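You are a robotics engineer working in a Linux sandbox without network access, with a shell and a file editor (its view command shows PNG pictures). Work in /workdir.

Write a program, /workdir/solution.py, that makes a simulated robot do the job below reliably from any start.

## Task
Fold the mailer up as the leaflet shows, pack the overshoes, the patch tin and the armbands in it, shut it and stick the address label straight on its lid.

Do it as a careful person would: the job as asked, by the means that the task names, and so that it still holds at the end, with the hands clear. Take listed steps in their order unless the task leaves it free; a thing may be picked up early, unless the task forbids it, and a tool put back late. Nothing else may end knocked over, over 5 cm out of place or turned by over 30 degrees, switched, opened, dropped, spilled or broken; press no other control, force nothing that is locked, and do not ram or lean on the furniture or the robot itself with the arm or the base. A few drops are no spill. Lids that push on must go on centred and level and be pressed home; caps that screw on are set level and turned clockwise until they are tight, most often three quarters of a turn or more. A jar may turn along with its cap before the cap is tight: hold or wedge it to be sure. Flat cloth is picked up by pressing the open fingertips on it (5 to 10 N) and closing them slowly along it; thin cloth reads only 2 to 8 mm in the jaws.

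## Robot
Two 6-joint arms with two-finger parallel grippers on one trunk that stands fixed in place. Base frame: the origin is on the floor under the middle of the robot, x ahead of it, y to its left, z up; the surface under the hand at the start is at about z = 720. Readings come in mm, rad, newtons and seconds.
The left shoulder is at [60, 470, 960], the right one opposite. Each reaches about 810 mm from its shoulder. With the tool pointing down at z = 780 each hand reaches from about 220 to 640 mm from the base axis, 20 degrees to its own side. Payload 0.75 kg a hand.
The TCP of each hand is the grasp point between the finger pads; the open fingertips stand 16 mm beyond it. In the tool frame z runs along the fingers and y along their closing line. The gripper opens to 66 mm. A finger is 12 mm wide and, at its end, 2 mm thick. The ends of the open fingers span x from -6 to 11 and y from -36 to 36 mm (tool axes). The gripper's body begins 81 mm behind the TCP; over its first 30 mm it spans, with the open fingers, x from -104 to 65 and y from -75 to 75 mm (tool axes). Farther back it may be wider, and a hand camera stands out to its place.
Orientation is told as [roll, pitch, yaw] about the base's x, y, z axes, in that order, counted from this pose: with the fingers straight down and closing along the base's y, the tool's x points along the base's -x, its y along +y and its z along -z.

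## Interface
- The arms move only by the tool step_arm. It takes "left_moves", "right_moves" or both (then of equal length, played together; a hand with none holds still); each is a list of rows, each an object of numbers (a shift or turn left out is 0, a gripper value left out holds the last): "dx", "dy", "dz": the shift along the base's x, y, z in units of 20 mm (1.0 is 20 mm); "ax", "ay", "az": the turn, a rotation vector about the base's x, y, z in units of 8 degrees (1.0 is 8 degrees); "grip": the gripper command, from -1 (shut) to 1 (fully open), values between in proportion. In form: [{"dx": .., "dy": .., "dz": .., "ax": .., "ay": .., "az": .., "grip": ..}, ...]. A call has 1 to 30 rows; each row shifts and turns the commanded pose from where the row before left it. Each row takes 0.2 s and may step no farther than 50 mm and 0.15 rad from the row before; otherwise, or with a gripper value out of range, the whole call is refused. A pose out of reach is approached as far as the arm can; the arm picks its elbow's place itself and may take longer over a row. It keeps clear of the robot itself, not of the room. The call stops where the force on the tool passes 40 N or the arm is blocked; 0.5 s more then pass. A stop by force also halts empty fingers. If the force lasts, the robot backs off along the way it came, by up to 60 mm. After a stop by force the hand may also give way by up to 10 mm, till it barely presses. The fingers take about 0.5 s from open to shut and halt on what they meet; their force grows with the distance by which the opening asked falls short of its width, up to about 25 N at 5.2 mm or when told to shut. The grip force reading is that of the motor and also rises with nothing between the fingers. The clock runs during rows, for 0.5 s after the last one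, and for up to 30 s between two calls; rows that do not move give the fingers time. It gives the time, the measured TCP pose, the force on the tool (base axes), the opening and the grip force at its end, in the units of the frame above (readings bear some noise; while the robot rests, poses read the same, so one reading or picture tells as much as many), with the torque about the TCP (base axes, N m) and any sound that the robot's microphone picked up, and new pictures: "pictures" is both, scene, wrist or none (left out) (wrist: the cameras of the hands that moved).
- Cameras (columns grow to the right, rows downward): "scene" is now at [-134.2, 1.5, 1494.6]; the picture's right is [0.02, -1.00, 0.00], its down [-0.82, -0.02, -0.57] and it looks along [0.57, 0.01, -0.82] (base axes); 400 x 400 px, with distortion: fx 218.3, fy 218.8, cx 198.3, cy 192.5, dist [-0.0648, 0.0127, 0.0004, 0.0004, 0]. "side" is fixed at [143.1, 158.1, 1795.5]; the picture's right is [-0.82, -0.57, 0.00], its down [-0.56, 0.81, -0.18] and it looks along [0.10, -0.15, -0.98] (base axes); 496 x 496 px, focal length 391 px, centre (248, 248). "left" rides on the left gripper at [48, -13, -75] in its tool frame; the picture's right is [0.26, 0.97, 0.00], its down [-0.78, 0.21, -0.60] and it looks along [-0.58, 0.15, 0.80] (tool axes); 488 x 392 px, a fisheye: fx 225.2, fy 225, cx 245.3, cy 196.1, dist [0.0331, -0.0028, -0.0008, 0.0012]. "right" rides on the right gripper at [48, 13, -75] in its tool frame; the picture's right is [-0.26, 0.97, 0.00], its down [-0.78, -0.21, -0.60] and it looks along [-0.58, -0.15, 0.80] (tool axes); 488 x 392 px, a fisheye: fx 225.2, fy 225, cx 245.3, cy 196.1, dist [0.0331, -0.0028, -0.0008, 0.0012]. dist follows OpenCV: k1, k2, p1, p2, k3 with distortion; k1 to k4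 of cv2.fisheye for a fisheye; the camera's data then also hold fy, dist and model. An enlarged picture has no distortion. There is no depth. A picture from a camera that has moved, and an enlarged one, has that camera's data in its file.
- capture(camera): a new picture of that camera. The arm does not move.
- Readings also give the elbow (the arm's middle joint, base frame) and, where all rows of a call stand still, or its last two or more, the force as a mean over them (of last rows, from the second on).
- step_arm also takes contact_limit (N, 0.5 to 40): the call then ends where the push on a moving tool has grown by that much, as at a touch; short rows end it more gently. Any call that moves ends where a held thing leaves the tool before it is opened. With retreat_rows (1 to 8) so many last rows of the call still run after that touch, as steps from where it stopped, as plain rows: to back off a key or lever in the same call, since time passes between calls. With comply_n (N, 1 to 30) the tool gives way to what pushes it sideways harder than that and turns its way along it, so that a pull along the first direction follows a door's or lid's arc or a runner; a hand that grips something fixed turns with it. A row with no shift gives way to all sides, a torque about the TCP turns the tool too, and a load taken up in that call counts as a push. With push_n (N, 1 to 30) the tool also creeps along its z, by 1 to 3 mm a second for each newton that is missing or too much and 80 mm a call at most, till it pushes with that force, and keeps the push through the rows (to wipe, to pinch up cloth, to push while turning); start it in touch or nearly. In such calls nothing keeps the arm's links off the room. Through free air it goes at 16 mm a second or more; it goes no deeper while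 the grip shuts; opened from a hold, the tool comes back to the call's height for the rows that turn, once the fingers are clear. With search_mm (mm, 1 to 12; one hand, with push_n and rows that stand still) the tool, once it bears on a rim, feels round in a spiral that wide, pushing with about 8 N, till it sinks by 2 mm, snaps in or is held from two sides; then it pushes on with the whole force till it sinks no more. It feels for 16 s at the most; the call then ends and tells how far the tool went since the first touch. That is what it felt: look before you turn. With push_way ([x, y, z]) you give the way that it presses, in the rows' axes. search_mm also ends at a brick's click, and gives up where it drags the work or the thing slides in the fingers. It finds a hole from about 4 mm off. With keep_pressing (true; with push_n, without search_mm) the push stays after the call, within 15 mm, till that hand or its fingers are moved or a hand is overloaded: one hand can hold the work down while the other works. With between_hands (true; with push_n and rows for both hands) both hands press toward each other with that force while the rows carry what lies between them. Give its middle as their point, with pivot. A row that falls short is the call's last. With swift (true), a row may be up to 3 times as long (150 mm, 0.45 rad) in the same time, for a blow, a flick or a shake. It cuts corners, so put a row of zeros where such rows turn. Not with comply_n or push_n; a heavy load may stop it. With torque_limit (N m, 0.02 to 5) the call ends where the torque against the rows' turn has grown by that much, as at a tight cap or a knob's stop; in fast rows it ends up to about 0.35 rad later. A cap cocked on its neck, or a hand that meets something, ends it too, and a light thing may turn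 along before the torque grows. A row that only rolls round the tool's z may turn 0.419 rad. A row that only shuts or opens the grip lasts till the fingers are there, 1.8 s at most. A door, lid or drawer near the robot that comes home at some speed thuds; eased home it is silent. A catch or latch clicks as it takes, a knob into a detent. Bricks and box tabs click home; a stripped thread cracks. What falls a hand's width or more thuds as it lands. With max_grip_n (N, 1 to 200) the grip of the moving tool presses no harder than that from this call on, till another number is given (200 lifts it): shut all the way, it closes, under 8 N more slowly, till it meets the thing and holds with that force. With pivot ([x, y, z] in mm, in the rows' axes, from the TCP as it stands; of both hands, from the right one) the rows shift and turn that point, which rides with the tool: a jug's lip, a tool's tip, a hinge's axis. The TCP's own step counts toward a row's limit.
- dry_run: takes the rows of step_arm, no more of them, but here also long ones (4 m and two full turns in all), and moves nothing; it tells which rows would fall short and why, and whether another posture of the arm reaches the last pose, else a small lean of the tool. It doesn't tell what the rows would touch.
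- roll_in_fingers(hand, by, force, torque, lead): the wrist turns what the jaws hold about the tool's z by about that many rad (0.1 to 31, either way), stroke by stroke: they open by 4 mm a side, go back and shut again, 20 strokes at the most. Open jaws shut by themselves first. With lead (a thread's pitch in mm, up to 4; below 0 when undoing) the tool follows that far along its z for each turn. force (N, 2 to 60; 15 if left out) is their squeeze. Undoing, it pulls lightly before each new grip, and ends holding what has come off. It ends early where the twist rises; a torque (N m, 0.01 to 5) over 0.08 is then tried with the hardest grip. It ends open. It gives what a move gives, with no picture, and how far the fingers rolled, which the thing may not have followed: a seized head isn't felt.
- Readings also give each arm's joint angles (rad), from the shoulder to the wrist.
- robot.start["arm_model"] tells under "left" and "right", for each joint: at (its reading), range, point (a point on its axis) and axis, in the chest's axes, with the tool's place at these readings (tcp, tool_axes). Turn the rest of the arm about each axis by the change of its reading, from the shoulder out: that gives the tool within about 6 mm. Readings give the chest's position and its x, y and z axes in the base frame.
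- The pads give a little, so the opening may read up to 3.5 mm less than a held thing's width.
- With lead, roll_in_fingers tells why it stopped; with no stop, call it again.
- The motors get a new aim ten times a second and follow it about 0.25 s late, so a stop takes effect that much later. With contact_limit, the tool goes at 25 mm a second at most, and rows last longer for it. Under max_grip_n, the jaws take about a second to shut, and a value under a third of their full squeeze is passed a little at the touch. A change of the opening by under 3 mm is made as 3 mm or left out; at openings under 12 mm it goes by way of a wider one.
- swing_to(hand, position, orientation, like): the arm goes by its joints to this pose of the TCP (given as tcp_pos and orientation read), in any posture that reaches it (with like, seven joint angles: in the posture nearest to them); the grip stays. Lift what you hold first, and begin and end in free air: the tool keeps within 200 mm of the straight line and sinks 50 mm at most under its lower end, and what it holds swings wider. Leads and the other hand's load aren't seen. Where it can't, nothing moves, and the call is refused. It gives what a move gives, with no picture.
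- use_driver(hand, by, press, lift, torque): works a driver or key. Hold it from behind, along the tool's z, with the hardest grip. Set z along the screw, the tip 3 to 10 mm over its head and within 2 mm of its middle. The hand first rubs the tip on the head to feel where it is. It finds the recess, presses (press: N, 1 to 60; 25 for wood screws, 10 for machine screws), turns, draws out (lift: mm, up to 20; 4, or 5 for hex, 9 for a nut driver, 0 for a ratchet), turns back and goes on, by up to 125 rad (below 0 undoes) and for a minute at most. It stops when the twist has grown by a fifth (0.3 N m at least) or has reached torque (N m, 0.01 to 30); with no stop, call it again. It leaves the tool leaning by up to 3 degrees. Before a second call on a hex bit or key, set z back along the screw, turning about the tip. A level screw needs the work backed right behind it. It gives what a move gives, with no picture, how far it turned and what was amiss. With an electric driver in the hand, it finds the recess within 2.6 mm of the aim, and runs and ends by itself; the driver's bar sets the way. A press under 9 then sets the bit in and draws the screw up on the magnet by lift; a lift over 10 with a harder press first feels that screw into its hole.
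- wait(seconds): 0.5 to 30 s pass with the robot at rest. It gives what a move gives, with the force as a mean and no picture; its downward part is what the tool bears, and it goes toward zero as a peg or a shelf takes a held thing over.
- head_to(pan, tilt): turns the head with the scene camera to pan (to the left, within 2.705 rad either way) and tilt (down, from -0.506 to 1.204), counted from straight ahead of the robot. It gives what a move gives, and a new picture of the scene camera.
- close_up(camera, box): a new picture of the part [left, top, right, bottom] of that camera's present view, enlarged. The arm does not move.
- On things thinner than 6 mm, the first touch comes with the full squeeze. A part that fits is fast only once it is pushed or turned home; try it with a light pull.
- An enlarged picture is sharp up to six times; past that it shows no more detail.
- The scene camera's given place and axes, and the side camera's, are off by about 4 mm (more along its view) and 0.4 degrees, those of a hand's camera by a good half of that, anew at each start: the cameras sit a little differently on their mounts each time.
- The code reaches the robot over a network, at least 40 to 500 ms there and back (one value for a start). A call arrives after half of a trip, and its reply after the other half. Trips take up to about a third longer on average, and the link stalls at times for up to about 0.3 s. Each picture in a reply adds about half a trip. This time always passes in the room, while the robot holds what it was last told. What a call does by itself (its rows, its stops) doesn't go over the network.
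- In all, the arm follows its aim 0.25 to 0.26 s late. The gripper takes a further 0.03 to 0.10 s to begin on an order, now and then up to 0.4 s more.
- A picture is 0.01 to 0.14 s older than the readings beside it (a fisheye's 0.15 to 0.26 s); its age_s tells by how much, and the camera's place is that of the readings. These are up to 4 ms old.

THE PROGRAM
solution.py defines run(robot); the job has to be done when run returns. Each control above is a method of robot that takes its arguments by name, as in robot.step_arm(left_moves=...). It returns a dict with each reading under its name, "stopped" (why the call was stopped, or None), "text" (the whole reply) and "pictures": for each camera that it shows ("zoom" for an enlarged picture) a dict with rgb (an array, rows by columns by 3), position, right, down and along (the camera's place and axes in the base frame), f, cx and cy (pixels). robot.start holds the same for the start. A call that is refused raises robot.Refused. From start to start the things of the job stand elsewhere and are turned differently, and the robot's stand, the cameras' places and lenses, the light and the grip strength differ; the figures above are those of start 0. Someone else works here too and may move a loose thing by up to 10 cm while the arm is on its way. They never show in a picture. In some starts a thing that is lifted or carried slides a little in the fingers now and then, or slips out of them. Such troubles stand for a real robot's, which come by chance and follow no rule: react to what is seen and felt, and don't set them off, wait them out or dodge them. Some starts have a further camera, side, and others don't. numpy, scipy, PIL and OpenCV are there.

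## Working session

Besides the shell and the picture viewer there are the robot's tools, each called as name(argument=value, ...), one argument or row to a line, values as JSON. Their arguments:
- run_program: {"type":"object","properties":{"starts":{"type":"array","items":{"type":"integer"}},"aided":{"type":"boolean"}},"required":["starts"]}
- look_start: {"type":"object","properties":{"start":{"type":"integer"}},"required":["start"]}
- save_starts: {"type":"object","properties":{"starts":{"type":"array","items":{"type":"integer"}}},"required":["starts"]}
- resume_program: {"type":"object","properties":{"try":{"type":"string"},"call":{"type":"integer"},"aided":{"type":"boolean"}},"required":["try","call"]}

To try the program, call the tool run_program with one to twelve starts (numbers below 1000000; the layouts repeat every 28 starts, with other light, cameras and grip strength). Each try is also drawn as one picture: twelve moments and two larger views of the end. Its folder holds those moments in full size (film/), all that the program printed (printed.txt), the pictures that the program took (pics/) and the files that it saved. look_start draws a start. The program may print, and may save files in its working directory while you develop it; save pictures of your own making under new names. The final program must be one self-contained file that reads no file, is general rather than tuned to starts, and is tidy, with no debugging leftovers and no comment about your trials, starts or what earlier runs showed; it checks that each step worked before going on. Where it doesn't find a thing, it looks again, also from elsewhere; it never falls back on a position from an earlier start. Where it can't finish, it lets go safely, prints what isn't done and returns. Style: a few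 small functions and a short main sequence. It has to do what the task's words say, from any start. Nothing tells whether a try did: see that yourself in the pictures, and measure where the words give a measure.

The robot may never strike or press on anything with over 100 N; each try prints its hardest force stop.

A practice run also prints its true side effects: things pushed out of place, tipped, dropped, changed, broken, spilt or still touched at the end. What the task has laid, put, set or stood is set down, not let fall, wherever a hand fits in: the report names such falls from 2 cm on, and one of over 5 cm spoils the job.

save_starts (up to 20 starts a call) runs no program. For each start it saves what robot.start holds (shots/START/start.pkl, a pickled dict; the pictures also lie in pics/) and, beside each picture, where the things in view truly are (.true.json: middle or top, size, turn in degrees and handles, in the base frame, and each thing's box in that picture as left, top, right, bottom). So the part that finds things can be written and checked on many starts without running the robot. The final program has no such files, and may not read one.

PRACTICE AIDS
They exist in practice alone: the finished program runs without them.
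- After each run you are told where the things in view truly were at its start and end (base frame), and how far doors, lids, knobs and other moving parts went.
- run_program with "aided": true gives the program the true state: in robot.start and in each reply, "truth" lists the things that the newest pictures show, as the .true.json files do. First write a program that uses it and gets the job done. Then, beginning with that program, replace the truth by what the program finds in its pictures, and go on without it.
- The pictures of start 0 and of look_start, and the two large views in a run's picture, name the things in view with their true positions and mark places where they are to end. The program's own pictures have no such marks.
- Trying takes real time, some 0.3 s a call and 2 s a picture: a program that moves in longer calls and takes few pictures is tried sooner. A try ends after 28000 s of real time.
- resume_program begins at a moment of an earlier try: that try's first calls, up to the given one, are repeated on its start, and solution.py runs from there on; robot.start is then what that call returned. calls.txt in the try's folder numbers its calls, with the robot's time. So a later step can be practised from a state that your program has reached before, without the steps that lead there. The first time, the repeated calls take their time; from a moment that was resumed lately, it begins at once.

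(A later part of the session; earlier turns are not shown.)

```bash
cd /workdir; cat src/a_kin.py src/b_ctl.py
```

```text
import cv2
import numpy as np
from scipy.ndimage import map_coordinates
from scipy.optimize import least_squares
from scipy.spatial.transform import Rotation

# ---------------------------------------------------------------- kinematics

SIDE = {"right": 1, "left": -1}
DOWN = np.diag([-1.0, 1.0, -1.0])                       # tool axes with the fingers straight down
FLANGE = np.array([[0, 0, 1], [0, 1, 0], [-1, 0, 0.0]])  # tool axes in the last link's axes
TIP = np.array([3.8, 0.0, 16.0])                        # middle of the fingers' ends, from the TCP
HAND = 199.7                                            # wrist to TCP
LIMITS = np.array([[-3.05, 3.05], [-1.81, 1.22], [0.04, 3.10], [-3.05, 3.05], [-1.83, 2.19], [-3.05, 3.05]])
FRICTION = np.radians([0.18, 1.08, 0.56, 0.25, 0.25, 0.2])  # how far each joint trails its command
TABLE = 720.0


class Trouble(Exception):
    """A step could not be done."""


def vec(*a):
    return np.array(a, float)


def unit(v):
    return v / (np.linalg.norm(v, axis=-1, keepdims=True) + 1e-12)


def rot_x(a):
    c, s = np.cos(a), np.sin(a)
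    return np.array([[1, 0, 0], [0, c, -s], [0, s, c]])


def rot_y(a):
    c, s = np.cos(a), np.sin(a)
    return np.array([[c, 0, s], [0, 1, 0], [-s, 0, c]])


def rot_z(a):
    c, s = np.cos(a), np.sin(a)
    return np.array([[c, -s, 0], [s, c, 0], [0, 0, 1]])


def turn(w):
    return cv2.Rodrigues(np.asarray(w, float))[0]


def turn_of(R):
    return Rotation.from_matrix(R).as_rotvec()


def tool(toward=0.0, lean=0.0, yaw=None):
    """Tool axes: fingers down, turned by yaw, then leant so that they point toward an azimuth (degrees)."""
    a = np.radians(toward)
    return turn(np.radians(lean) * vec(np.sin(a), -np.cos(a), 0)) @ rot_z(a if yaw is None else np.radians(yaw)) @ DOWN


def chain(hand, q):
    """TCP, tool axes, and the points and axes of the joints."""
    s = SIDE[hand]
    shoulder = vec(60, -470 * s, 960)
    waist = rot_z(s * q[0])
    elbow = shoulder + waist @ rot_y(q[1]) @ vec(60, 0, 300)
    fore = waist @ rot_y(q[1] + q[2] - np.pi / 2)
    wrist = elbow + 300 * fore[:, 0]
    rolled = fore @ rot_x(s * q[3])
    last = rolled @ rot_y(q[4]) @ rot_x(s * q[5])
    points = np.array([shoulder, shoulder, elbow, wrist, wrist, wrist])
    axes = np.array([s * waist[:, 2], waist[:, 1], waist[:, 1], s * fore[:, 0], rolled[:, 1], s * last[:, 0]])
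    return wrist + HAND * last[:, 0], last @ FLANGE, points, axes


def joints_for(hand, tcp, R, near=None):
    """Joint angles for a TCP pose, with the wrist as in 'near' or else bent forward; None if the arm is too short."""
    s = SIDE[hand]
    last = R @ FLANGE.T
    w = tcp - HAND * last[:, 0] - vec(60, -470 * s, 960)
    a, r, upper, bend = np.arctan2(w[1], w[0]), np.hypot(w[0], w[1]), np.hypot(60, 300), np.arctan2(60, 300)
    d = np.hypot(r, w[2])
    if d > upper + 299:
        return None
    q2 = np.pi / 2 - np.arctan2(w[2], r) - np.arccos((upper**2 + d * d - 300**2) / (2 * upper * d)) - bend
    q3 = np.pi - np.arccos((upper**2 + 300**2 - d * d) / (2 * upper * 300)) + bend
    M = (rot_z(a) @ rot_y(q2 + q3 - np.pi / 2)).T @ last
    both = [vec(s * a, q2, q3, s * np.arctan2(g * M[1, 0], -g * M[2, 0]), g * np.arccos(np.clip(M[0, 0], -1, 1)),
                s * np.arctan2(g * M[0, 1], g * M[0, 2])) for g in (1, -1)]
    return both[0] if near is None else min(both, key=lambda q: np.abs(q - near)[3:].sum())


# ---------------------------------------------------------------- moving the arms

class Arm:
    """One arm: where its fingertips truly are, and what to command so that they get to a goal."""

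    def __init__(self, hand, reply):
        self.hand = hand
        self.set_errors(np.zeros(18))
        self.opening = 66.0
        self.q = np.delete(reply[hand + "_joint angles"], 2)
        self.command = (reply[hand + "_tcp_pos"] + vec(0, 0, 4), DOWN)
        self.drift = np.zeros(6)        # what the joints' commands are off by, learned in free motion
        self.read(reply)
        self.aim = self.q
        self.goal = self.pose()

    def read(self, reply):
        tcp = np.array(reply[self.hand + "_tcp_pos"])
        R = Rotation.from_euler("xyz", reply[self.hand + "_orientation"]).as_matrix() @ DOWN
        told = np.delete(reply[self.hand + "_joint angles"], 2)
        fine = joints_for(self.hand, tcp, R, told)
        self.q = told if fine is None or np.abs(fine - told).max() > 0.02 else fine
        self.gap = reply[self.hand + "_opening"]
        self.force = np.array(reply[self.hand + "_force"])

    def set_errors(self, errors):
        """Joint offsets, shift and turn of the arm's foot, shift and turn of its camera (mm, degrees)."""
        self.offsets, self.mount = np.radians(errors[:6]), errors[12:]
        self.foot_turn = turn(np.radians(errors[9:12]))
        foot = vec(60, -470 * SIDE[self.hand], 960)
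        self.foot_shift = errors[6:9] + foot - self.foot_turn @ foot

    def pose(self, q=None):
        """True place of the fingertips and true tool axes."""
        tcp, R = chain(self.hand, (self.q if q is None else q) + self.offsets)[:2]
        return self.foot_turn @ (tcp + R @ TIP) + self.foot_shift, self.foot_turn @ R

    def solve(self, p, R, near=None):
        """Joint readings at which the fingertips truly have this pose; None if out of reach."""
        back = self.foot_turn.T
        q = joints_for(self.hand, back @ (p - R @ TIP - self.foot_shift), back @ R, near)
        if q is None:
            return None
        q = q - self.offsets
        return q if np.all((q > LIMITS[:, 0] + 0.02) & (q < LIMITS[:, 1] - 0.02)) else None

    def joints(self, pose, near=None):
        q = self.solve(*pose, near)
        if q is None:
            raise Trouble(f"the {self.hand} hand cannot reach {pose[0].round()}")
        return q

    def slack(self):
        """By how much each joint's command leads the joint."""
        told = joints_for(self.hand, *self.command, self.q)
        return np.zeros(6) if told is None else told - self.q - self.drift

    def commands(self, path):
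        """Command poses for a path of joint angles: each joint is led by its friction."""
        lead, before, out = np.clip(self.slack(), -FRICTION, FRICTION), self.q, []
        for q in path:
            lead = np.clip(lead + 12 * (q - before), -FRICTION, FRICTION)
            out.append(chain(self.hand, q + lead + self.drift)[:2])
            before = q
        self.lead, self.aim = lead, path[-1]
        return out

    def learn(self):
        """After a free motion: put what is left of the error down to the commands."""
        slack = self.slack()
        sliding = np.abs(self.lead) > 0.99 * FRICTION
        extra = np.where(sliding, slack - self.lead, slack - np.clip(slack, -FRICTION, FRICTION))
        self.drift += 0.8 * np.clip(extra, -0.03, 0.03)


def between(a, b, t):
    return a[0] + t * (b[0] - a[0]), turn(t * turn_of(b[1] @ a[1].T)) @ a[1]


def apart(a, b):
    return np.linalg.norm(b[0] - a[0]), np.linalg.norm(turn_of(b[1] @ a[1].T))


class Rig:
    """The robot, moved by true fingertip poses."""

    def __init__(self, robot):
        self.robot = robot
        self.arms = {hand: Arm(hand, robot.start) for hand in SIDE}
        self.sounds = []

    def call(self, name, **args):
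        reply = getattr(self.robot, name)(**args)
        if "left_tcp_pos" in reply:
            for arm in self.arms.values():
                arm.read(reply)
        return reply

    def play(self, paths, jaws={}, **args):
        """Send joint paths of equal length, one row for each point; jaws gives openings to reach on the way."""
        poses = {hand: self.arms[hand].commands(path) for hand, path in paths.items()}
        rows = {hand: [] for hand in paths}
        at = {hand: self.arms[hand].command for hand in paths}
        count = len(next(iter(poses.values())))
        for k in range(count):
            for hand, mm in jaws.items():
                self.arms[hand].opening += (mm - self.arms[hand].opening) / (count - k)
            gaps = [apart(at[hand], poses[hand][k]) for hand in paths]
            parts = int(max(max(d / 48, a / 0.145) for d, a in gaps)) + 1
            for hand in paths:
                shift, spin = poses[hand][k][0] - at[hand][0], turn_of(poses[hand][k][1] @ at[hand][1].T)
                values = np.r_[shift / 20 / parts, np.degrees(spin) / 8 / parts, self.arms[hand].opening / 33 - 1]
                rows[hand] += [dict(zip(("dx", "dy", "dz", "ax", "ay", "az", "grip"), values.tolist()))] * parts
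                at[hand] = poses[hand][k]
        for k in range(0, len(next(iter(rows.values()))), 30):
            reply = self.call("step_arm", **{hand + "_moves": r[k:k + 30] for hand, r in rows.items()}, **args)
            if reply["stopped"] or "out of reach" in reply["text"]:
                for hand in paths:
                    arm = self.arms[hand]
                    arm.command, arm.goal, arm.aim, arm.drift = chain(hand, arm.q)[:2], arm.pose(), arm.q, np.zeros(6)
                raise Trouble("the arm was stopped: " + str(reply["stopped"] or "out of reach"))
        for hand in paths:
            self.arms[hand].command = at[hand]
        return reply

    def move(self, step=20.0, free=True, jaws={}, **ways):
        """Move hands along straight lines through fingertip poses; each hand gets equally many."""
        ways = {hand: [self.arms[hand].goal] + (w if isinstance(w, list) else [w]) for hand, w in ways.items()}
        paths = {hand: [] for hand in ways}
        for k in range(1, len(next(iter(ways.values())))):
            gaps = [apart(w[k - 1], w[k]) for w in ways.values()]
            n = int(max(max(d / step, a / min(0.13, step / 100)) for d, a in gaps)) + 1
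            t = 0.0
            while t < 0.9999:
                now = {hand: (paths[hand] or [self.arms[hand].aim])[-1] for hand in ways}
                for part in (1 / n, 0.5 / n, 0.25 / n):
                    later = min(1.0, t + part)
                    then = {hand: self.arms[hand].joints(between(w[k - 1], w[k], later), now[hand]) for hand, w in ways.items()}
                    if max(np.abs(then[hand] - now[hand]).max() for hand in ways) < 0.2:
                        break
                t = later
                for hand in ways:
                    paths[hand].append(then[hand])
        reply = self.play(paths, jaws)
        for hand, w in ways.items():
            self.arms[hand].goal = w[-1]
            if free is True or (free and hand in free):
                self.arms[hand].learn()
        return reply

    def swing(self, **goals):
        """Move hands through free air by their joints, with the wrist in its usual posture."""
        ends = {hand: self.arms[hand].joints(goal) for hand, goal in goals.items()}
        n = int(max(np.max(np.abs(q - self.arms[hand].q) / [0.07, 0.07, 0.08, 0.13, 0.13, 0.13])
                    for hand, q in ends.items())) + 1
        self.play({hand: list(np.linspace(self.arms[hand].q, q, n + 1)[1:]) for hand, q in ends.items()})
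        for hand, goal in goals.items():
            self.arms[hand].goal = goal
            self.arms[hand].learn()

    def miss(self, hand):
        return self.arms[hand].pose()[0] - self.arms[hand].goal[0]

    def settle(self, *hands, within=1.0, tries=4):
        """Correct free hands until they are at their goals."""
        for _ in range(tries):
            off = [hand for hand in hands if np.linalg.norm(self.miss(hand)) > within]
            if not off:
                return
            self.move(**{hand: self.arms[hand].goal for hand in off})

    def grip(self, force=200, **openings):
        """Set the jaws' opening in mm and their greatest force, with the arms at rest."""
        for hand, mm in openings.items():
            self.arms[hand].opening = float(np.clip(mm, 0, 66))
        return self.call("step_arm", **{hand + "_moves": [{"grip": self.arms[hand].opening / 33 - 1}] * 2
                                        for hand in openings}, max_grip_n=force)
```

```bash
cd /workdir; cat src/d_box.py src/e_fold.py src/exp.py
```

```text
# ---------------------------------------------------------------- the mailer's panels

MID = 1.5       # height of the card's middle above the table


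def both_halves(half):
    return half + [(-u, v) for u, v in half[::-1]]


def make_panels():
    """Each panel: its parent, a point on its crease, the crease's axis, and its outline as it lies flat."""
    panels = {
        "base": (None, (0, 0), (1, 0), both_halves([(93.3, -54), (93.3, 54)])),
        "front": ("base", (0, -54), (-1, 0), both_halves([(5.2, -107.1), (9.1, -111.1), (11.2, -116.7), (90, -116.7), (90, -54)])),
        "back": ("base", (0, 54), (1, 0), both_halves([(90, 54), (90, 117)])),
        "lid": ("back", (0, 117), (1, 0), both_halves([(82.3, 117), (82.3, 221.5)])),
        "flap": ("lid", (0, 221.5), (1, 0), both_halves([(77.2, 221.5), (77.1, 256.7), (75.6, 263.9), (71.7, 270.1), (64, 276), (55.8, 277.8)]))}
    ear = [(90, 57), (135.5, 57), (139.3, 61.1), (139.3, 98.7), (114.8, 113), (90, 114.7)]
    sides = {
        "front ear": ("front", 90, [(u, -v) for u, v in ear]),
        "back ear": ("back", 90, ear),
        "wing": ("lid", 82.3, [(82.3, 119), (90.5, 120.6), (99.4, 124.3), (108, 130), (118.2, 139.8), (127.6, 151.5), (135.6, 164),
                               (135.5, 195.5), (82.3, 214.7)]),
        "outer": ("base", 93.3, [(93.3, -55.4), (156.6, -55.4), (156.6, 55.4), (93.3, 55.4)]),
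        "top": ("outer", 156.6, [(156.6, -51.2), (163.2, -51), (163.2, 51), (156.6, 51.2)]),
        "inner": ("top", 163.2, [(163.2, -51), (223.5, -48), (223.5, 48), (163.2, 51)])}
    for hand, s in SIDE.items():
        for name, (parent, u, outline) in sides.items():
            panels[f"{hand} {name}"] = (parent if parent in panels else f"{hand} {parent}", (s * u, 0), (0, -s),
                                        [(s * a, b) for a, b in outline])
    return panels


PANELS = make_panels()


def panel_poses(place, angles):
    """For each panel, the frame that takes its flat coordinates (w = 0 on the card's middle) into the room."""
    poses = {"base": (place[0] + place[1] @ vec(0, 0, MID), place[1])}
    for name, (parent, point, axis, _) in PANELS.items():
        if parent:
            p, R = poses[parent]
            fold = turn(np.radians(angles.get(name, 0.0)) * vec(*axis, 0))
            poses[name] = p + R @ (vec(*point, 0) - fold @ vec(*point, 0)), R @ fold
    return poses


MIRROR = np.diag([1.0, -1.0, 1.0])
OTHER = {"left": "right", "right": "left"}


def spot(rig, hand, point, aim, finger=0):
    """Fingertip pose at a point of the mailer, told as for the right hand and mirrored for the left.

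    aim is as for tool(), with the lid's direction as azimuth 0; finger (1 or -1) puts that finger's inner edge there."""
    s, (at, B) = SIDE[hand], place_of(*rig.blank)
    R = aim if np.ndim(aim) == 2 else tool(*aim)
    R = rot_z(np.radians(rig.blank[2] + 90)) @ (R if s == 1 else MIRROR @ R @ MIRROR)
    return at + B @ (vec(*point) * [s, 1, 1]) - R[:, 1] * s * finger * rig.arms[hand].opening / 2, R


def arc(radius, angle, behind=0.0):
    """Distance from a crease and height of a point on a panel that has been raised by an angle."""
    a = np.radians(angle)
    return radius * np.cos(a) + behind * np.sin(a), MID + radius * np.sin(a) - behind * np.cos(a)


def on_panel(name, angles, u, v, w=0.0):
    """Point of a right-hand panel in the mailer's frame, and the panel's turn in the axes of an aim."""
    p, R = panel_poses(place_of(0, 0, 0, 0), angles)[name]
    return p + R @ vec(u, v, w), rot_z(-np.pi / 2) @ R @ rot_z(np.pi / 2)


def outward(hand, point):
    """Level vector from a hand's shoulder to a point."""
    return (point - vec(60, -470 * SIDE[hand], 0)) * [1, 1, 0]


def shifted(pose, by):
    return pose[0] + by, pose[1]


def within_reach(hand, pose):
    """The pose, leant away from the shoulder just as far as the arm's length asks."""
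    out = outward(hand, pose[0] - 216 * pose[1][:, 2])
    lean = np.arcsin(np.clip((np.linalg.norm(out) - 570) / 216, 0, 0.7))
    return pose[0], turn(lean * unit(np.cross(out, [0, 0, 1]))) @ pose[1]


def pressing(hand, pose, depth):
    """Where to aim so as to press down at a pose; a pressing arm creeps outward."""
    return shifted(pose, -depth * (vec(0, 0, 1) + 0.3 * unit(outward(hand, pose[0]))))


def touching(rig, hand, u, v, aim):
    """Pose of shut fingertips that rest on the flat card."""
    p, R = within_reach(hand, spot(rig, hand, (u, v, 3), aim))
    return p + [0, 0, 5 * abs(R[2, 0]) + 2.5 * abs(R[2, 1])], R


def press(rig, depth=12.0, **poses):
    """Come down on these poses from above and press."""
    rig.move(**{hand: [shifted(pose, vec(0, 0, z)) for z in (22, 5)] for hand, pose in poses.items()})
    rig.move(step=6, free=False, **{hand: pressing(hand, pose, depth) for hand, pose in poses.items()})


def hold(rig, hand, u, v, aim, depth=12.0):
    press(rig, depth, **{hand: touching(rig, hand, u, v, aim)})


def drag(rig, goal, points):
    """Slide the mailer to a place with the shut fingertips of both hands, set on these points of it."""
    def tips(place):
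        at, B = place_of(*place)
        return {hand: within_reach(hand, (at + B @ vec(*points[hand], 4), tool(0, 0, -90 * s))) for hand, s in SIDE.items()}

    rig.grip(left=0, right=0)
    start = tips(rig.blank)
    rig.swing(**{hand: shifted(pose, vec(0, 0, 60)) for hand, pose in start.items()})
    press(rig, 9, **start)
    first = {hand: rig.arms[hand].pose()[0] - start[hand][0] for hand in SIDE}
    way = [tips(place) for place in np.linspace(rig.blank, goal, 5)[1:]]
    rig.move(step=8, free=False, **{hand: [pressing(hand, w[hand], 9) for w in way] for hand in SIDE})
    for _ in range(2):
        lag = {hand: (way[-1][hand][0] + first[hand] - rig.arms[hand].pose()[0]) * [1, 1, 0] for hand in SIDE}
        note('lag', lag)
        if max(np.linalg.norm(d) for d in lag.values()) > 3:
            rig.move(step=5, free=False, **{hand: shifted(rig.arms[hand].goal, lag[hand]) for hand in SIDE})
    rig.move(step=10, **{hand: [shifted(rig.arms[hand].pose(), vec(0, 0, z)) for z in (3, 60)] for hand in SIDE})
    rig.blank = np.array(goal, float)


def lift(rig, hand, height=40.0):
    """Raise a hand straight up from where it is."""
    rig.move(step=10, **{hand: shifted(rig.arms[hand].pose(), vec(0, 0, height))})


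def pry(rig, hand, point, radius, aim, finger, upto=40, push=16.0):
    """Raise a flat panel by pushing on its edge. point(d, z) lies d from the crease at height z."""
    def at(d, z):
        return spot(rig, hand, point(d, z), aim, finger)
    rig.move(**{hand: [at(radius + 8, 30), at(radius + 8, 7)]})
    rig.settle(hand, within=2)
    rig.move(step=5, free=False, **{hand: [at(radius + 8, -3), at(radius - push, -2)]})
    rig.move(step=4, free=False, **{hand: [at(*(vec(*arc(radius, angle, 2)) - [push, 0])) for angle in range(8, upto + 1, 8)]})
# ---------------------------------------------------------------- folding

def raise_back_wall(rig):
    """Pry the lid's left wing up, take it in the jaws and stand the back wall up by it."""
    def left(*args):
        return spot(rig, "left", *args)

    def wing(back, fold, depth=25):
        p, R = on_panel("right wing", {"back": back, "right wing": fold}, 82.3 + depth, 178)
        return left(p, R @ rot_z(np.radians(back / 10)) @ tool(90, 90, 0))

    rig.grip(left=66, right=0)
    rig.swing(right=spot(rig, "right", (30, 180, 45), (70, 33, 70)), left=left((145, 180, 70), (90, 12, 0), -1))
    hold(rig, "right", 30, 180, (70, 33, 70))
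    look(rig)
    pry(rig, "left", lambda d, z: (82.3 + d, 180, z), 53.3, (90, 12, 0), -1)
    rep(rig,'pried','left',-1)
    rig.move(left=[left((135, 180, 45), (90, 25, 0), -1), left((152, 180, 15), (90, 55, 0), -1)])
    look(rig)
    rig.move(left=left((148, 178, 4), (90, 55, 0), -1))
    rig.move(step=8, free=False, left=left((104, 178, 3), (90, 55, 0), -1))
    lift(rig, "right")
    rig.swing(right=shifted(touching(rig, "right", 20, -5, (0, 10, -90)), vec(0, 0, 50)))
    hold(rig, "right", 20, -5, (0, 10, -90))
    look(rig)
    rig.move(step=5, free=False, jaws={"left": 14}, left=wing(0, 44))
    rig.grip(left=0)
    rep(rig,'grasp','left')
    rig.move(step=10, free=False, left=[wing(b, 44 - b / 3) for b in (10, 20, 30, 40, 50, 60, 70, 82, 65, 50, 35)])
    rig.grip(left=25)
    rig.move(left=wing(35, 30, 85))
    lift(rig, "right")


def crease_back_wall(rig):
    """Push the raised back wall over until it lies on the base, so that it will stand upright."""
    def behind(angle, u, radius, aim):
        return spot(rig, "left", on_panel("back", {"back": angle}, u, 54 + radius, -5)[0], aim)

    rig.grip(left=0, right=0)
    low = rig.angles["back"] - 5
    rig.swing(right=shifted(touching(rig, "right", 0, -30, (15, 38, 90)), vec(20, 0, 25)),
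              left=shifted(behind(low, 165, 135, (90, 64, 90)), vec(0, 0, 30)))
    hold(rig, "right", 0, -30, (15, 38, 90), 14)
    look(rig)
    rig.move(step=10, left=[behind(low, u, 135, (90, 64, 90)) for u in (150, 62)]); rep(rig,'under','left')
    way = ((50, 60, 120, (95, 68, 95)), (70, 55, 105, (105, 65, 110)), (90, 55, 90, (110, 58, 120)), (105, 55, 75, (108, 53, 120)),
           (128, 55, 58, (105, 48, 120)), (140, 52, 54, (102, 44, 120)), (153, 50, 50, (100, 40, 120)), (165, 45, 48, (100, 37, 120)),
           (185, 40, 48, (100, 35, 120)))
    rig.move(step=10, free=False, left=[behind(*w) for w in way[:5]]); rep(rig,'120','left')
    checkpoint(rig,'120')
    rig.move(right=[spot(rig, "right", point, (15, 38, 90)) for point in ((0, -34, 14), (110, -38, 20), (215, -40, 60), (240, -40, 150))]); rep(rig,'gone','left')
    for w in way[5:]:
        rig.move(step=10, free=False, left=behind(*w)); rep(rig,w[0],'left')
    rig.move(step=15, left=[behind(*w) for w in way[-2:1:-1]] + [behind(70, 160, 90, way[2][3])])
def run(robot):
    robot=Recorder(robot); rig=restore(robot,'021_start9','dragged')
    try:
        crease_back_wall(rig); look(rig); checkpoint(rig,'back')
    except Exception: traceback.print_exc()
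    finally: dev_save()
```

```bash
cd /workdir; cat src/c_vis.py
```

```text
# ---------------------------------------------------------------- cameras and edges

AXES = ("right", "down", "along")


def project(pic, points):
    """Pixel positions of points."""
    d = np.asarray(points, float) - pic["position"]
    x, y, z = (d @ pic[k] for k in AXES)
    k = pic.get("dist")
    if pic.get("model") == "fisheye":
        r = np.hypot(x, y) + 1e-9
        t = np.arctan2(r, z)
        s = t * (1 + t**2 * (k[0] + t**2 * (k[1] + t**2 * (k[2] + t**2 * k[3])))) / r
    else:
        z = np.maximum(z, 1e-3)
        r2 = np.minimum((x * x + y * y) / (z * z), 3.0)
        s = (1.0 if k is None else 1 + r2 * (k[0] + r2 * k[1])) / z
    return np.stack([pic["cx"] + pic["f"] * s * x, pic["cy"] + pic.get("fy", pic["f"]) * s * y], -1)


def nudged(pic, by):
    """The same picture with its camera shifted (mm) and turned (degrees)."""
    R = turn(np.radians(by[3:6]))
    return {**pic, "position": pic["position"] + by[:3], **{k: R @ pic[k] for k in AXES}}


def carried(pic, pose):
    """A picture whose camera is given in the frame 'pose', with the camera in the outer frame."""
    return {**pic, "position": pose[0] + pose[1] @ pic["position"], **{k: pose[1] @ pic[k] for k in AXES}}


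def inverse(pose):
    return -pose[1].T @ pose[0], pose[1].T


def sample(image, at):
    """Image values at pixel positions; NaN outside."""
    if image.ndim == 3:
        return np.stack([sample(image[..., k], at) for k in range(image.shape[2])], -1)
    return map_coordinates(image, [at[..., 1], at[..., 0]], order=1, cval=np.nan)


def smooth(pic):
    if "smooth" not in pic:
        pic["smooth"] = cv2.GaussianBlur(pic["rgb"].astype(np.float32), (0, 0), 0.7)
    return pic["smooth"]


def tealness(rgb):
    """About 0.25 on the card, near 0 on grey and black things, about -0.35 on wood."""
    return (rgb[..., 1] - rgb[..., 0]) / (rgb[..., 1] + rgb[..., 0] + 12)


def seek_edges(pic, points, along, outward, reach, score):
    """Search across model edges for the best step in the picture: its place, the direction searched, and success."""
    at = project(pic, points)
    t = project(pic, points + along) - at
    n = unit(np.c_[t[:, 1], -t[:, 0]])
    n *= np.where(((project(pic, points + outward) - at) * n).sum(1) < 0, -1, 1)[:, None]
    s = np.arange(-reach - 3, reach + 3.1, 0.5)
    strip = sample(smooth(pic), at[:, None] + s[:, None] * n[:, None])
    s = s[6:-6]
    step = np.nan_to_num(score(strip[:, :-12], strip[:, 4:-8], strip[:, 8:-4], strip[:, 12:]))
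    step *= 1 - 0.4 * np.abs(s) / reach
    best = step.max(1)
    weight = np.maximum(step - 0.6 * best[:, None], 0) * (np.abs(s - s[step.argmax(1), None]) < 2)
    return at + ((weight @ s) / (weight.sum(1) + 1e-9))[:, None] * n, n, best > 1


def card_to_wood(deep, inner, outer, far):
    return (tealness(inner) - tealness(outer)) / 0.1 * (tealness(deep) > 0.08) * (tealness(far) < -0.12)


def dark_to_light(deep, inner, outer, far):
    return np.linalg.norm(outer - inner, axis=-1) / 10 * (deep.max(-1) < 100) * (outer.max(-1) > inner.max(-1))


def fit_edges(views, guess, spread, reaches, score):
    """Fit parameters to edges. views(x) lists (picture, points, along, outward); spread is the guess's uncertainty.

    Gives the parameters, the square root of their information, and the count of edge points that agree."""
    x = guess = np.array(guess, float)
    for reach in reaches:
        found = [seek_edges(*view, reach, score) for view in views(x)]

        def misfit(x):
            off = [((project(view[0], view[1][ok]) - at[ok]) * n[ok]).sum(1) for view, (at, n, ok) in zip(views(x), found)]
            return np.concatenate(off)

        for _ in range(3):
            off = misfit(x)
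            slope = np.stack([(misfit(x + 0.01 * e) - off) / 0.01 for e in np.eye(len(x))], 1)
            weight = 1 / np.sqrt(1 + (off / max(0.5, reach / 5)) ** 2)
            A = np.vstack([slope * weight[:, None], np.diag(1 / np.asarray(spread, float))])
            x = x - np.linalg.lstsq(A, np.r_[off * weight, (x - guess) / spread], rcond=None)[0]
    return x, np.linalg.qr(slope * weight[:, None], mode="r"), int((np.abs(misfit(x)) < 1).sum())


def top_view(pic, xs, ys, z):
    """The picture as seen from above on a level plane, indexed [x, y]."""
    x, y = np.meshgrid(xs, ys, indexing="ij")
    return sample(smooth(pic), project(pic, np.stack([x, y, np.full_like(x, z)], -1)))


def scene_zoom(rig, point, half):
    """An enlarged picture of the head's camera around a point, with its calibrated pose."""
    whole = rig.scene
    u, v = project(whole, point)
    size = whole["rgb"].shape[0]
    w = np.clip(whole["f"] * half / ((point - whole["position"]) @ whole["along"]), size / 12, size / 2)
    u, v = np.clip([u, v], w, size - w)
    box = [int(round(k)) for k in (u - w, v - w, u + w, v + w)]
    return nudged(rig.call("close_up", camera="scene", box=box)["pictures"]["zoom"], rig.scene_error)


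def hand_picture(rig, hand):
    """A picture of a hand's camera, with the camera given from the fingertips in tool axes."""
    reply = rig.call("wait", seconds=0.5)
    pic = rig.call("capture", camera=hand)["pictures"][hand]
    R = Rotation.from_euler("xyz", reply[hand + "_orientation"]).as_matrix() @ DOWN
    return carried(pic, inverse((reply[hand + "_tcp_pos"] + R @ TIP, R)))


def hand_look(rig, hand):
    """A picture of a hand's camera, with its calibrated pose."""
    arm = rig.arms[hand]
    pic = nudged(hand_picture(rig, hand), arm.mount)
    return carried(pic, arm.pose())


# ---------------------------------------------------------------- the flat blank, and calibration on it

SHEET = 722.0   # height at which the flat card's edges show
HALF_CUT = [(0, -106), (5.2, -107.1), (9.1, -111.1), (11.2, -116.7), (90, -116.7), (92, -114.5), (114.7, -113),
            (139.3, -98.6), (139.3, -61.1), (135.5, -57), (156.7, -55.4), (156.8, -51.2), (223.4, -48), (223.5, -39),
            (226.4, -36.5), (226.4, -20), (223.5, -17), (223.5, 17), (226.4, 20), (226.4, 36.5), (223.5, 39),
            (223.4, 48), (156.8, 51.2), (156.7, 55.4), (135.5, 57), (139.3, 61.1), (139.3, 98.8), (114.8, 113),
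            (91.7, 114.7), (90.5, 120.6), (99.4, 124.3), (108, 130), (118.2, 139.8), (127.6, 151.5), (135.6, 164),
            (135.5, 195.5), (82.8, 214.7), (82.6, 221.6), (77.2, 222), (77.1, 256.7), (75.6, 263.9), (71.7, 270.1),
            (64, 276), (55.8, 277.8)]
CUT = np.array(HALF_CUT + [(-u, v) for u, v in HALF_CUT[:0:-1]], float)
SLOTS = [np.array([(84.1, 17.1), (84.1, 39.5), (88.8, 39.5), (88.8, 17.1)]) * [a, b] for a in (1, -1) for b in (1, -1)]


def place_of(x, y, yaw, z=TABLE):
    """Frame of the mailer: u to its right, v toward the lid, w up from the table; yaw in degrees."""
    return vec(x, y, z), rot_z(np.radians(yaw))


def rim(polygon, step=4.0, hole=False):
    """Points along a flat polygon's sides, with the sides' directions and outward normals."""
    after = np.roll(polygon, -1, 0)
    sense = np.sign((polygon[:, 0] * after[:, 1] - after[:, 0] * polygon[:, 1]).sum()) * (-1 if hole else 1)
    rows = []
    for a, b in zip(polygon, after):
        n, t = int(np.linalg.norm(b - a) / step), unit(b - a)
        rows += [[(*(a + (k + 0.5) / n * (b - a)), 0), (*t, 0), (t[1] * sense, -t[0] * sense, 0)] for k in range(n)]
    return np.array(rows).transpose(1, 0, 2)


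def put(edges, pose):
    return edges[0] @ pose[1].T + pose[0], edges[1] @ pose[1].T, edges[2] @ pose[1].T


BLANK_EDGES = np.concatenate([rim(CUT)] + [rim(slot, hole=True) for slot in SLOTS], 1)


def finger_edges(gap):
    """The three straight outlines of each finger that its camera sees, from the fingertips."""
    lines = [((4.87, 2.5, 0), (8.2, 16.8, -40), (1, 1, 0)), ((4.87, 0, 0), (-9.7, 0, 0), (0, -1, 1)),
             ((-4.84, 0, 0), (-17.9, 4.9, -50), (-1, -1, 0))]
    rows = [np.array([vec(*a) + t * vec(*d) + [0, gap / 2, 0], unit(vec(*d)), unit(vec(*n))]) * [1, s, 1]
            for s in (1, -1) for a, d, n in lines for t in np.linspace(0.15, 0.9, 7)]
    return np.array(rows).transpose(1, 0, 2)


def search_blank(pic):
    """Rough place of the flat blank in a picture, and how well it fits."""
    xs, ys = np.arange(-100.0, 900, 5), np.arange(-700.0, 700, 5)
    teal = np.nan_to_num(tealness(top_view(pic, xs, ys, SHEET)))
    votes = ((teal > 0.08) * 1.0 - (teal < -0.12)).astype(np.float32)
    best = (-np.inf,)
    for yaw in range(-180, 180, 3):
        shape = np.zeros((129, 129), np.uint8)
        corners = CUT @ rot_z(np.radians(yaw))[:2, :2].T / 5 + 64
        cv2.fillPoly(shape, [np.round(corners[:, ::-1] * 16).astype(np.int32)], 1, shift=4)
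        pattern = 2.0 * shape - cv2.dilate(shape, np.ones((7, 7), np.uint8))
        match = cv2.matchTemplate(votes, pattern.astype(np.float32), cv2.TM_CCORR) / np.abs(pattern).sum()
        i, j = np.unravel_index(match.argmax(), match.shape)
        best = max(best, (match[i, j], xs[i + 64], ys[j + 64], yaw))
    return vec(*best[1:]), best[0]


def fit_blank(pics, guess, reaches=(10, 5, 3)):
    def views(x):
        return [(pic, *put(BLANK_EDGES, place_of(*x, SHEET))) for pic in pics]
    x, _, count = fit_edges(views, guess, [20, 20, 8], reaches, card_to_wood)
    return x, count


def camera_on_blank(pics, blank, spread, reaches):
    """Pose of a camera in the blank's frame, from its pictures of the blank, and that pose's weight."""
    pics = [carried(pic, inverse(place_of(*blank, SHEET))) for pic in pics]
    x, weight, count = fit_edges(lambda x: [(nudged(pic, x), *BLANK_EDGES) for pic in pics], np.zeros(6), spread,
                                 reaches, card_to_wood)
    return (nudged(pics[0], x), weight) if count > 70 else None


def camera_misfit(pic, blank, seen):
    pic = carried(pic, inverse(place_of(*blank, SHEET)))
    axes, seen_axes = (np.stack([p[k] for k in AXES], 1) for p in (pic, seen[0]))
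    off = np.r_[pic["position"] - seen[0]["position"], np.degrees(turn_of(axes @ seen_axes.T))]
    noise = np.diag([0.3, 0.3, 0.3, 0.1, 0.1, 0.1]) ** 2 + np.linalg.inv(seen[1].T @ seen[1] + 1e-6 * np.eye(6))
    return np.linalg.solve(np.linalg.cholesky(noise), off)


def solve_errors(rig, blank, scene_pics, shots):
    """One fit of the blank's place and of the errors of both arms and all cameras. shots: (hand, q, gap, picture)."""
    scene = camera_on_blank(scene_pics, blank, [8, 8, 8, 0.8, 0.8, 0.8], (6, 3, 3))
    seen, mounts = [], {}
    for hand, arm in rig.arms.items():
        own = [(q, gap, pic) for h, q, gap, pic in shots if h == hand]
        mounts[hand] = fit_edges(lambda x: [(nudged(pic, x), *finger_edges(gap)) for _, gap, pic in own], np.zeros(6),
                                 [4, 4, 4, 0.3, 0.3, 0.3], (14, 6, 3), dark_to_light)[:2]
        for q, _, pic in own:
            fit = camera_on_blank([carried(nudged(pic, mounts[hand][0]), arm.pose(q))], blank, [15, 15, 15, 5, 5, 5],
                                  (40, 25, 12, 6, 3, 3))
            if fit:
                seen.append((hand, q, pic, fit))
    if scene is None or any(sum(s[0] == hand for s in seen) < 4 for hand in SIDE):
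        return None
    spread = np.r_[[30, 30, 10], [4, 4, 4, 0.4, 0.4, 0.4], ([1.5, 1, 1, 4, 3, 3] + [4] * 3 + [0.5] * 3 + [3] * 3 + [0.3] * 3) * 2]
    start = np.r_[blank, np.zeros(42)]

    def misfit(x):
        out = [(x - start) / spread, camera_misfit(nudged(scene_pics[0], x[3:9]), x[:3], scene)]
        for k, (hand, arm) in enumerate(rig.arms.items()):
            arm.set_errors(x[9 + 18 * k:27 + 18 * k])
            out.append(mounts[hand][1] @ (arm.mount - mounts[hand][0]) / 2)
        for hand, q, pic, fit in seen:
            arm = rig.arms[hand]
            out.append(camera_misfit(carried(nudged(pic, arm.mount), arm.pose(q)), x[:3], fit))
        return np.concatenate(out)

    x = least_squares(misfit, start, x_scale=spread, max_nfev=8).x
    x = least_squares(misfit, x, x_scale=spread, loss="soft_l1", f_scale=2, max_nfev=8).x
    left_over = np.sqrt(np.mean(misfit(x)[len(x):] ** 2))
    rig.scene_error = x[3:9]
    note("calibration", len(seen), round(left_over, 2), x[:9], "\n", x[9:27], "\n", x[27:])
    return x[:3] if left_over < 3 else None


REST = {"left": (vec(270, 470, 960), tool()), "right": (vec(270, -470, 960), tool())}
# fingertips from the blank's middle (x, y to the hand's own side, z), and the tool's azimuth, lean and yaw
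SURVEY = [((70, 170, 170), (0, 0, 0)), ((40, 130, 130), (110, 35, 60)), ((30, 90, 110), (70, 22, 110)),
          ((60, 150, 120), (120, 45, 140)), ((110, 130, 150), (10, 30, 40)), ((90, 100, 120), (60, 20, -30)),
          ((40, 170, 200), (60, 0, 70))]


def calibrate(rig):
    """Find the blank and take the arms' and cameras' errors from pictures of it."""
    rig.swing(**REST)
    rig.scene = rig.call("head_to", pan=0.0, tilt=1.0)["pictures"]["scene"]
    rig.scene_error = np.zeros(6)
    blank, match = search_blank(scene_zoom(rig, vec(380, 0, TABLE), 480))
    note("search", blank, match)
    at, R = place_of(*blank)
    blank, _ = fit_blank([scene_zoom(rig, at + R @ vec(0, 80, 0), 290)], blank)
    tiles = [scene_zoom(rig, at + R @ vec(u, v, 0), 150) for u, v in ((-120, 10), (120, 10), (0, 190))]
    shots = []
    for hand, s in SIDE.items():
        for (x, y, z), (toward, lean, yaw) in SURVEY:
            goal = vec(320 + x, 0.5 * blank[1] - s * y, TABLE + z), tool(s * toward, lean, s * yaw)
            if rig.arms[hand].solve(*goal) is not None:
                rig.swing(**{hand: goal})
                pic = hand_picture(rig, hand)
                shots.append((hand, rig.arms[hand].q, rig.arms[hand].gap, pic))
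        rig.swing(**{hand: REST[hand]})
    blank = solve_errors(rig, blank, tiles, shots)
    for arm in rig.arms.values():
        arm.goal = arm.pose()
    return blank
```

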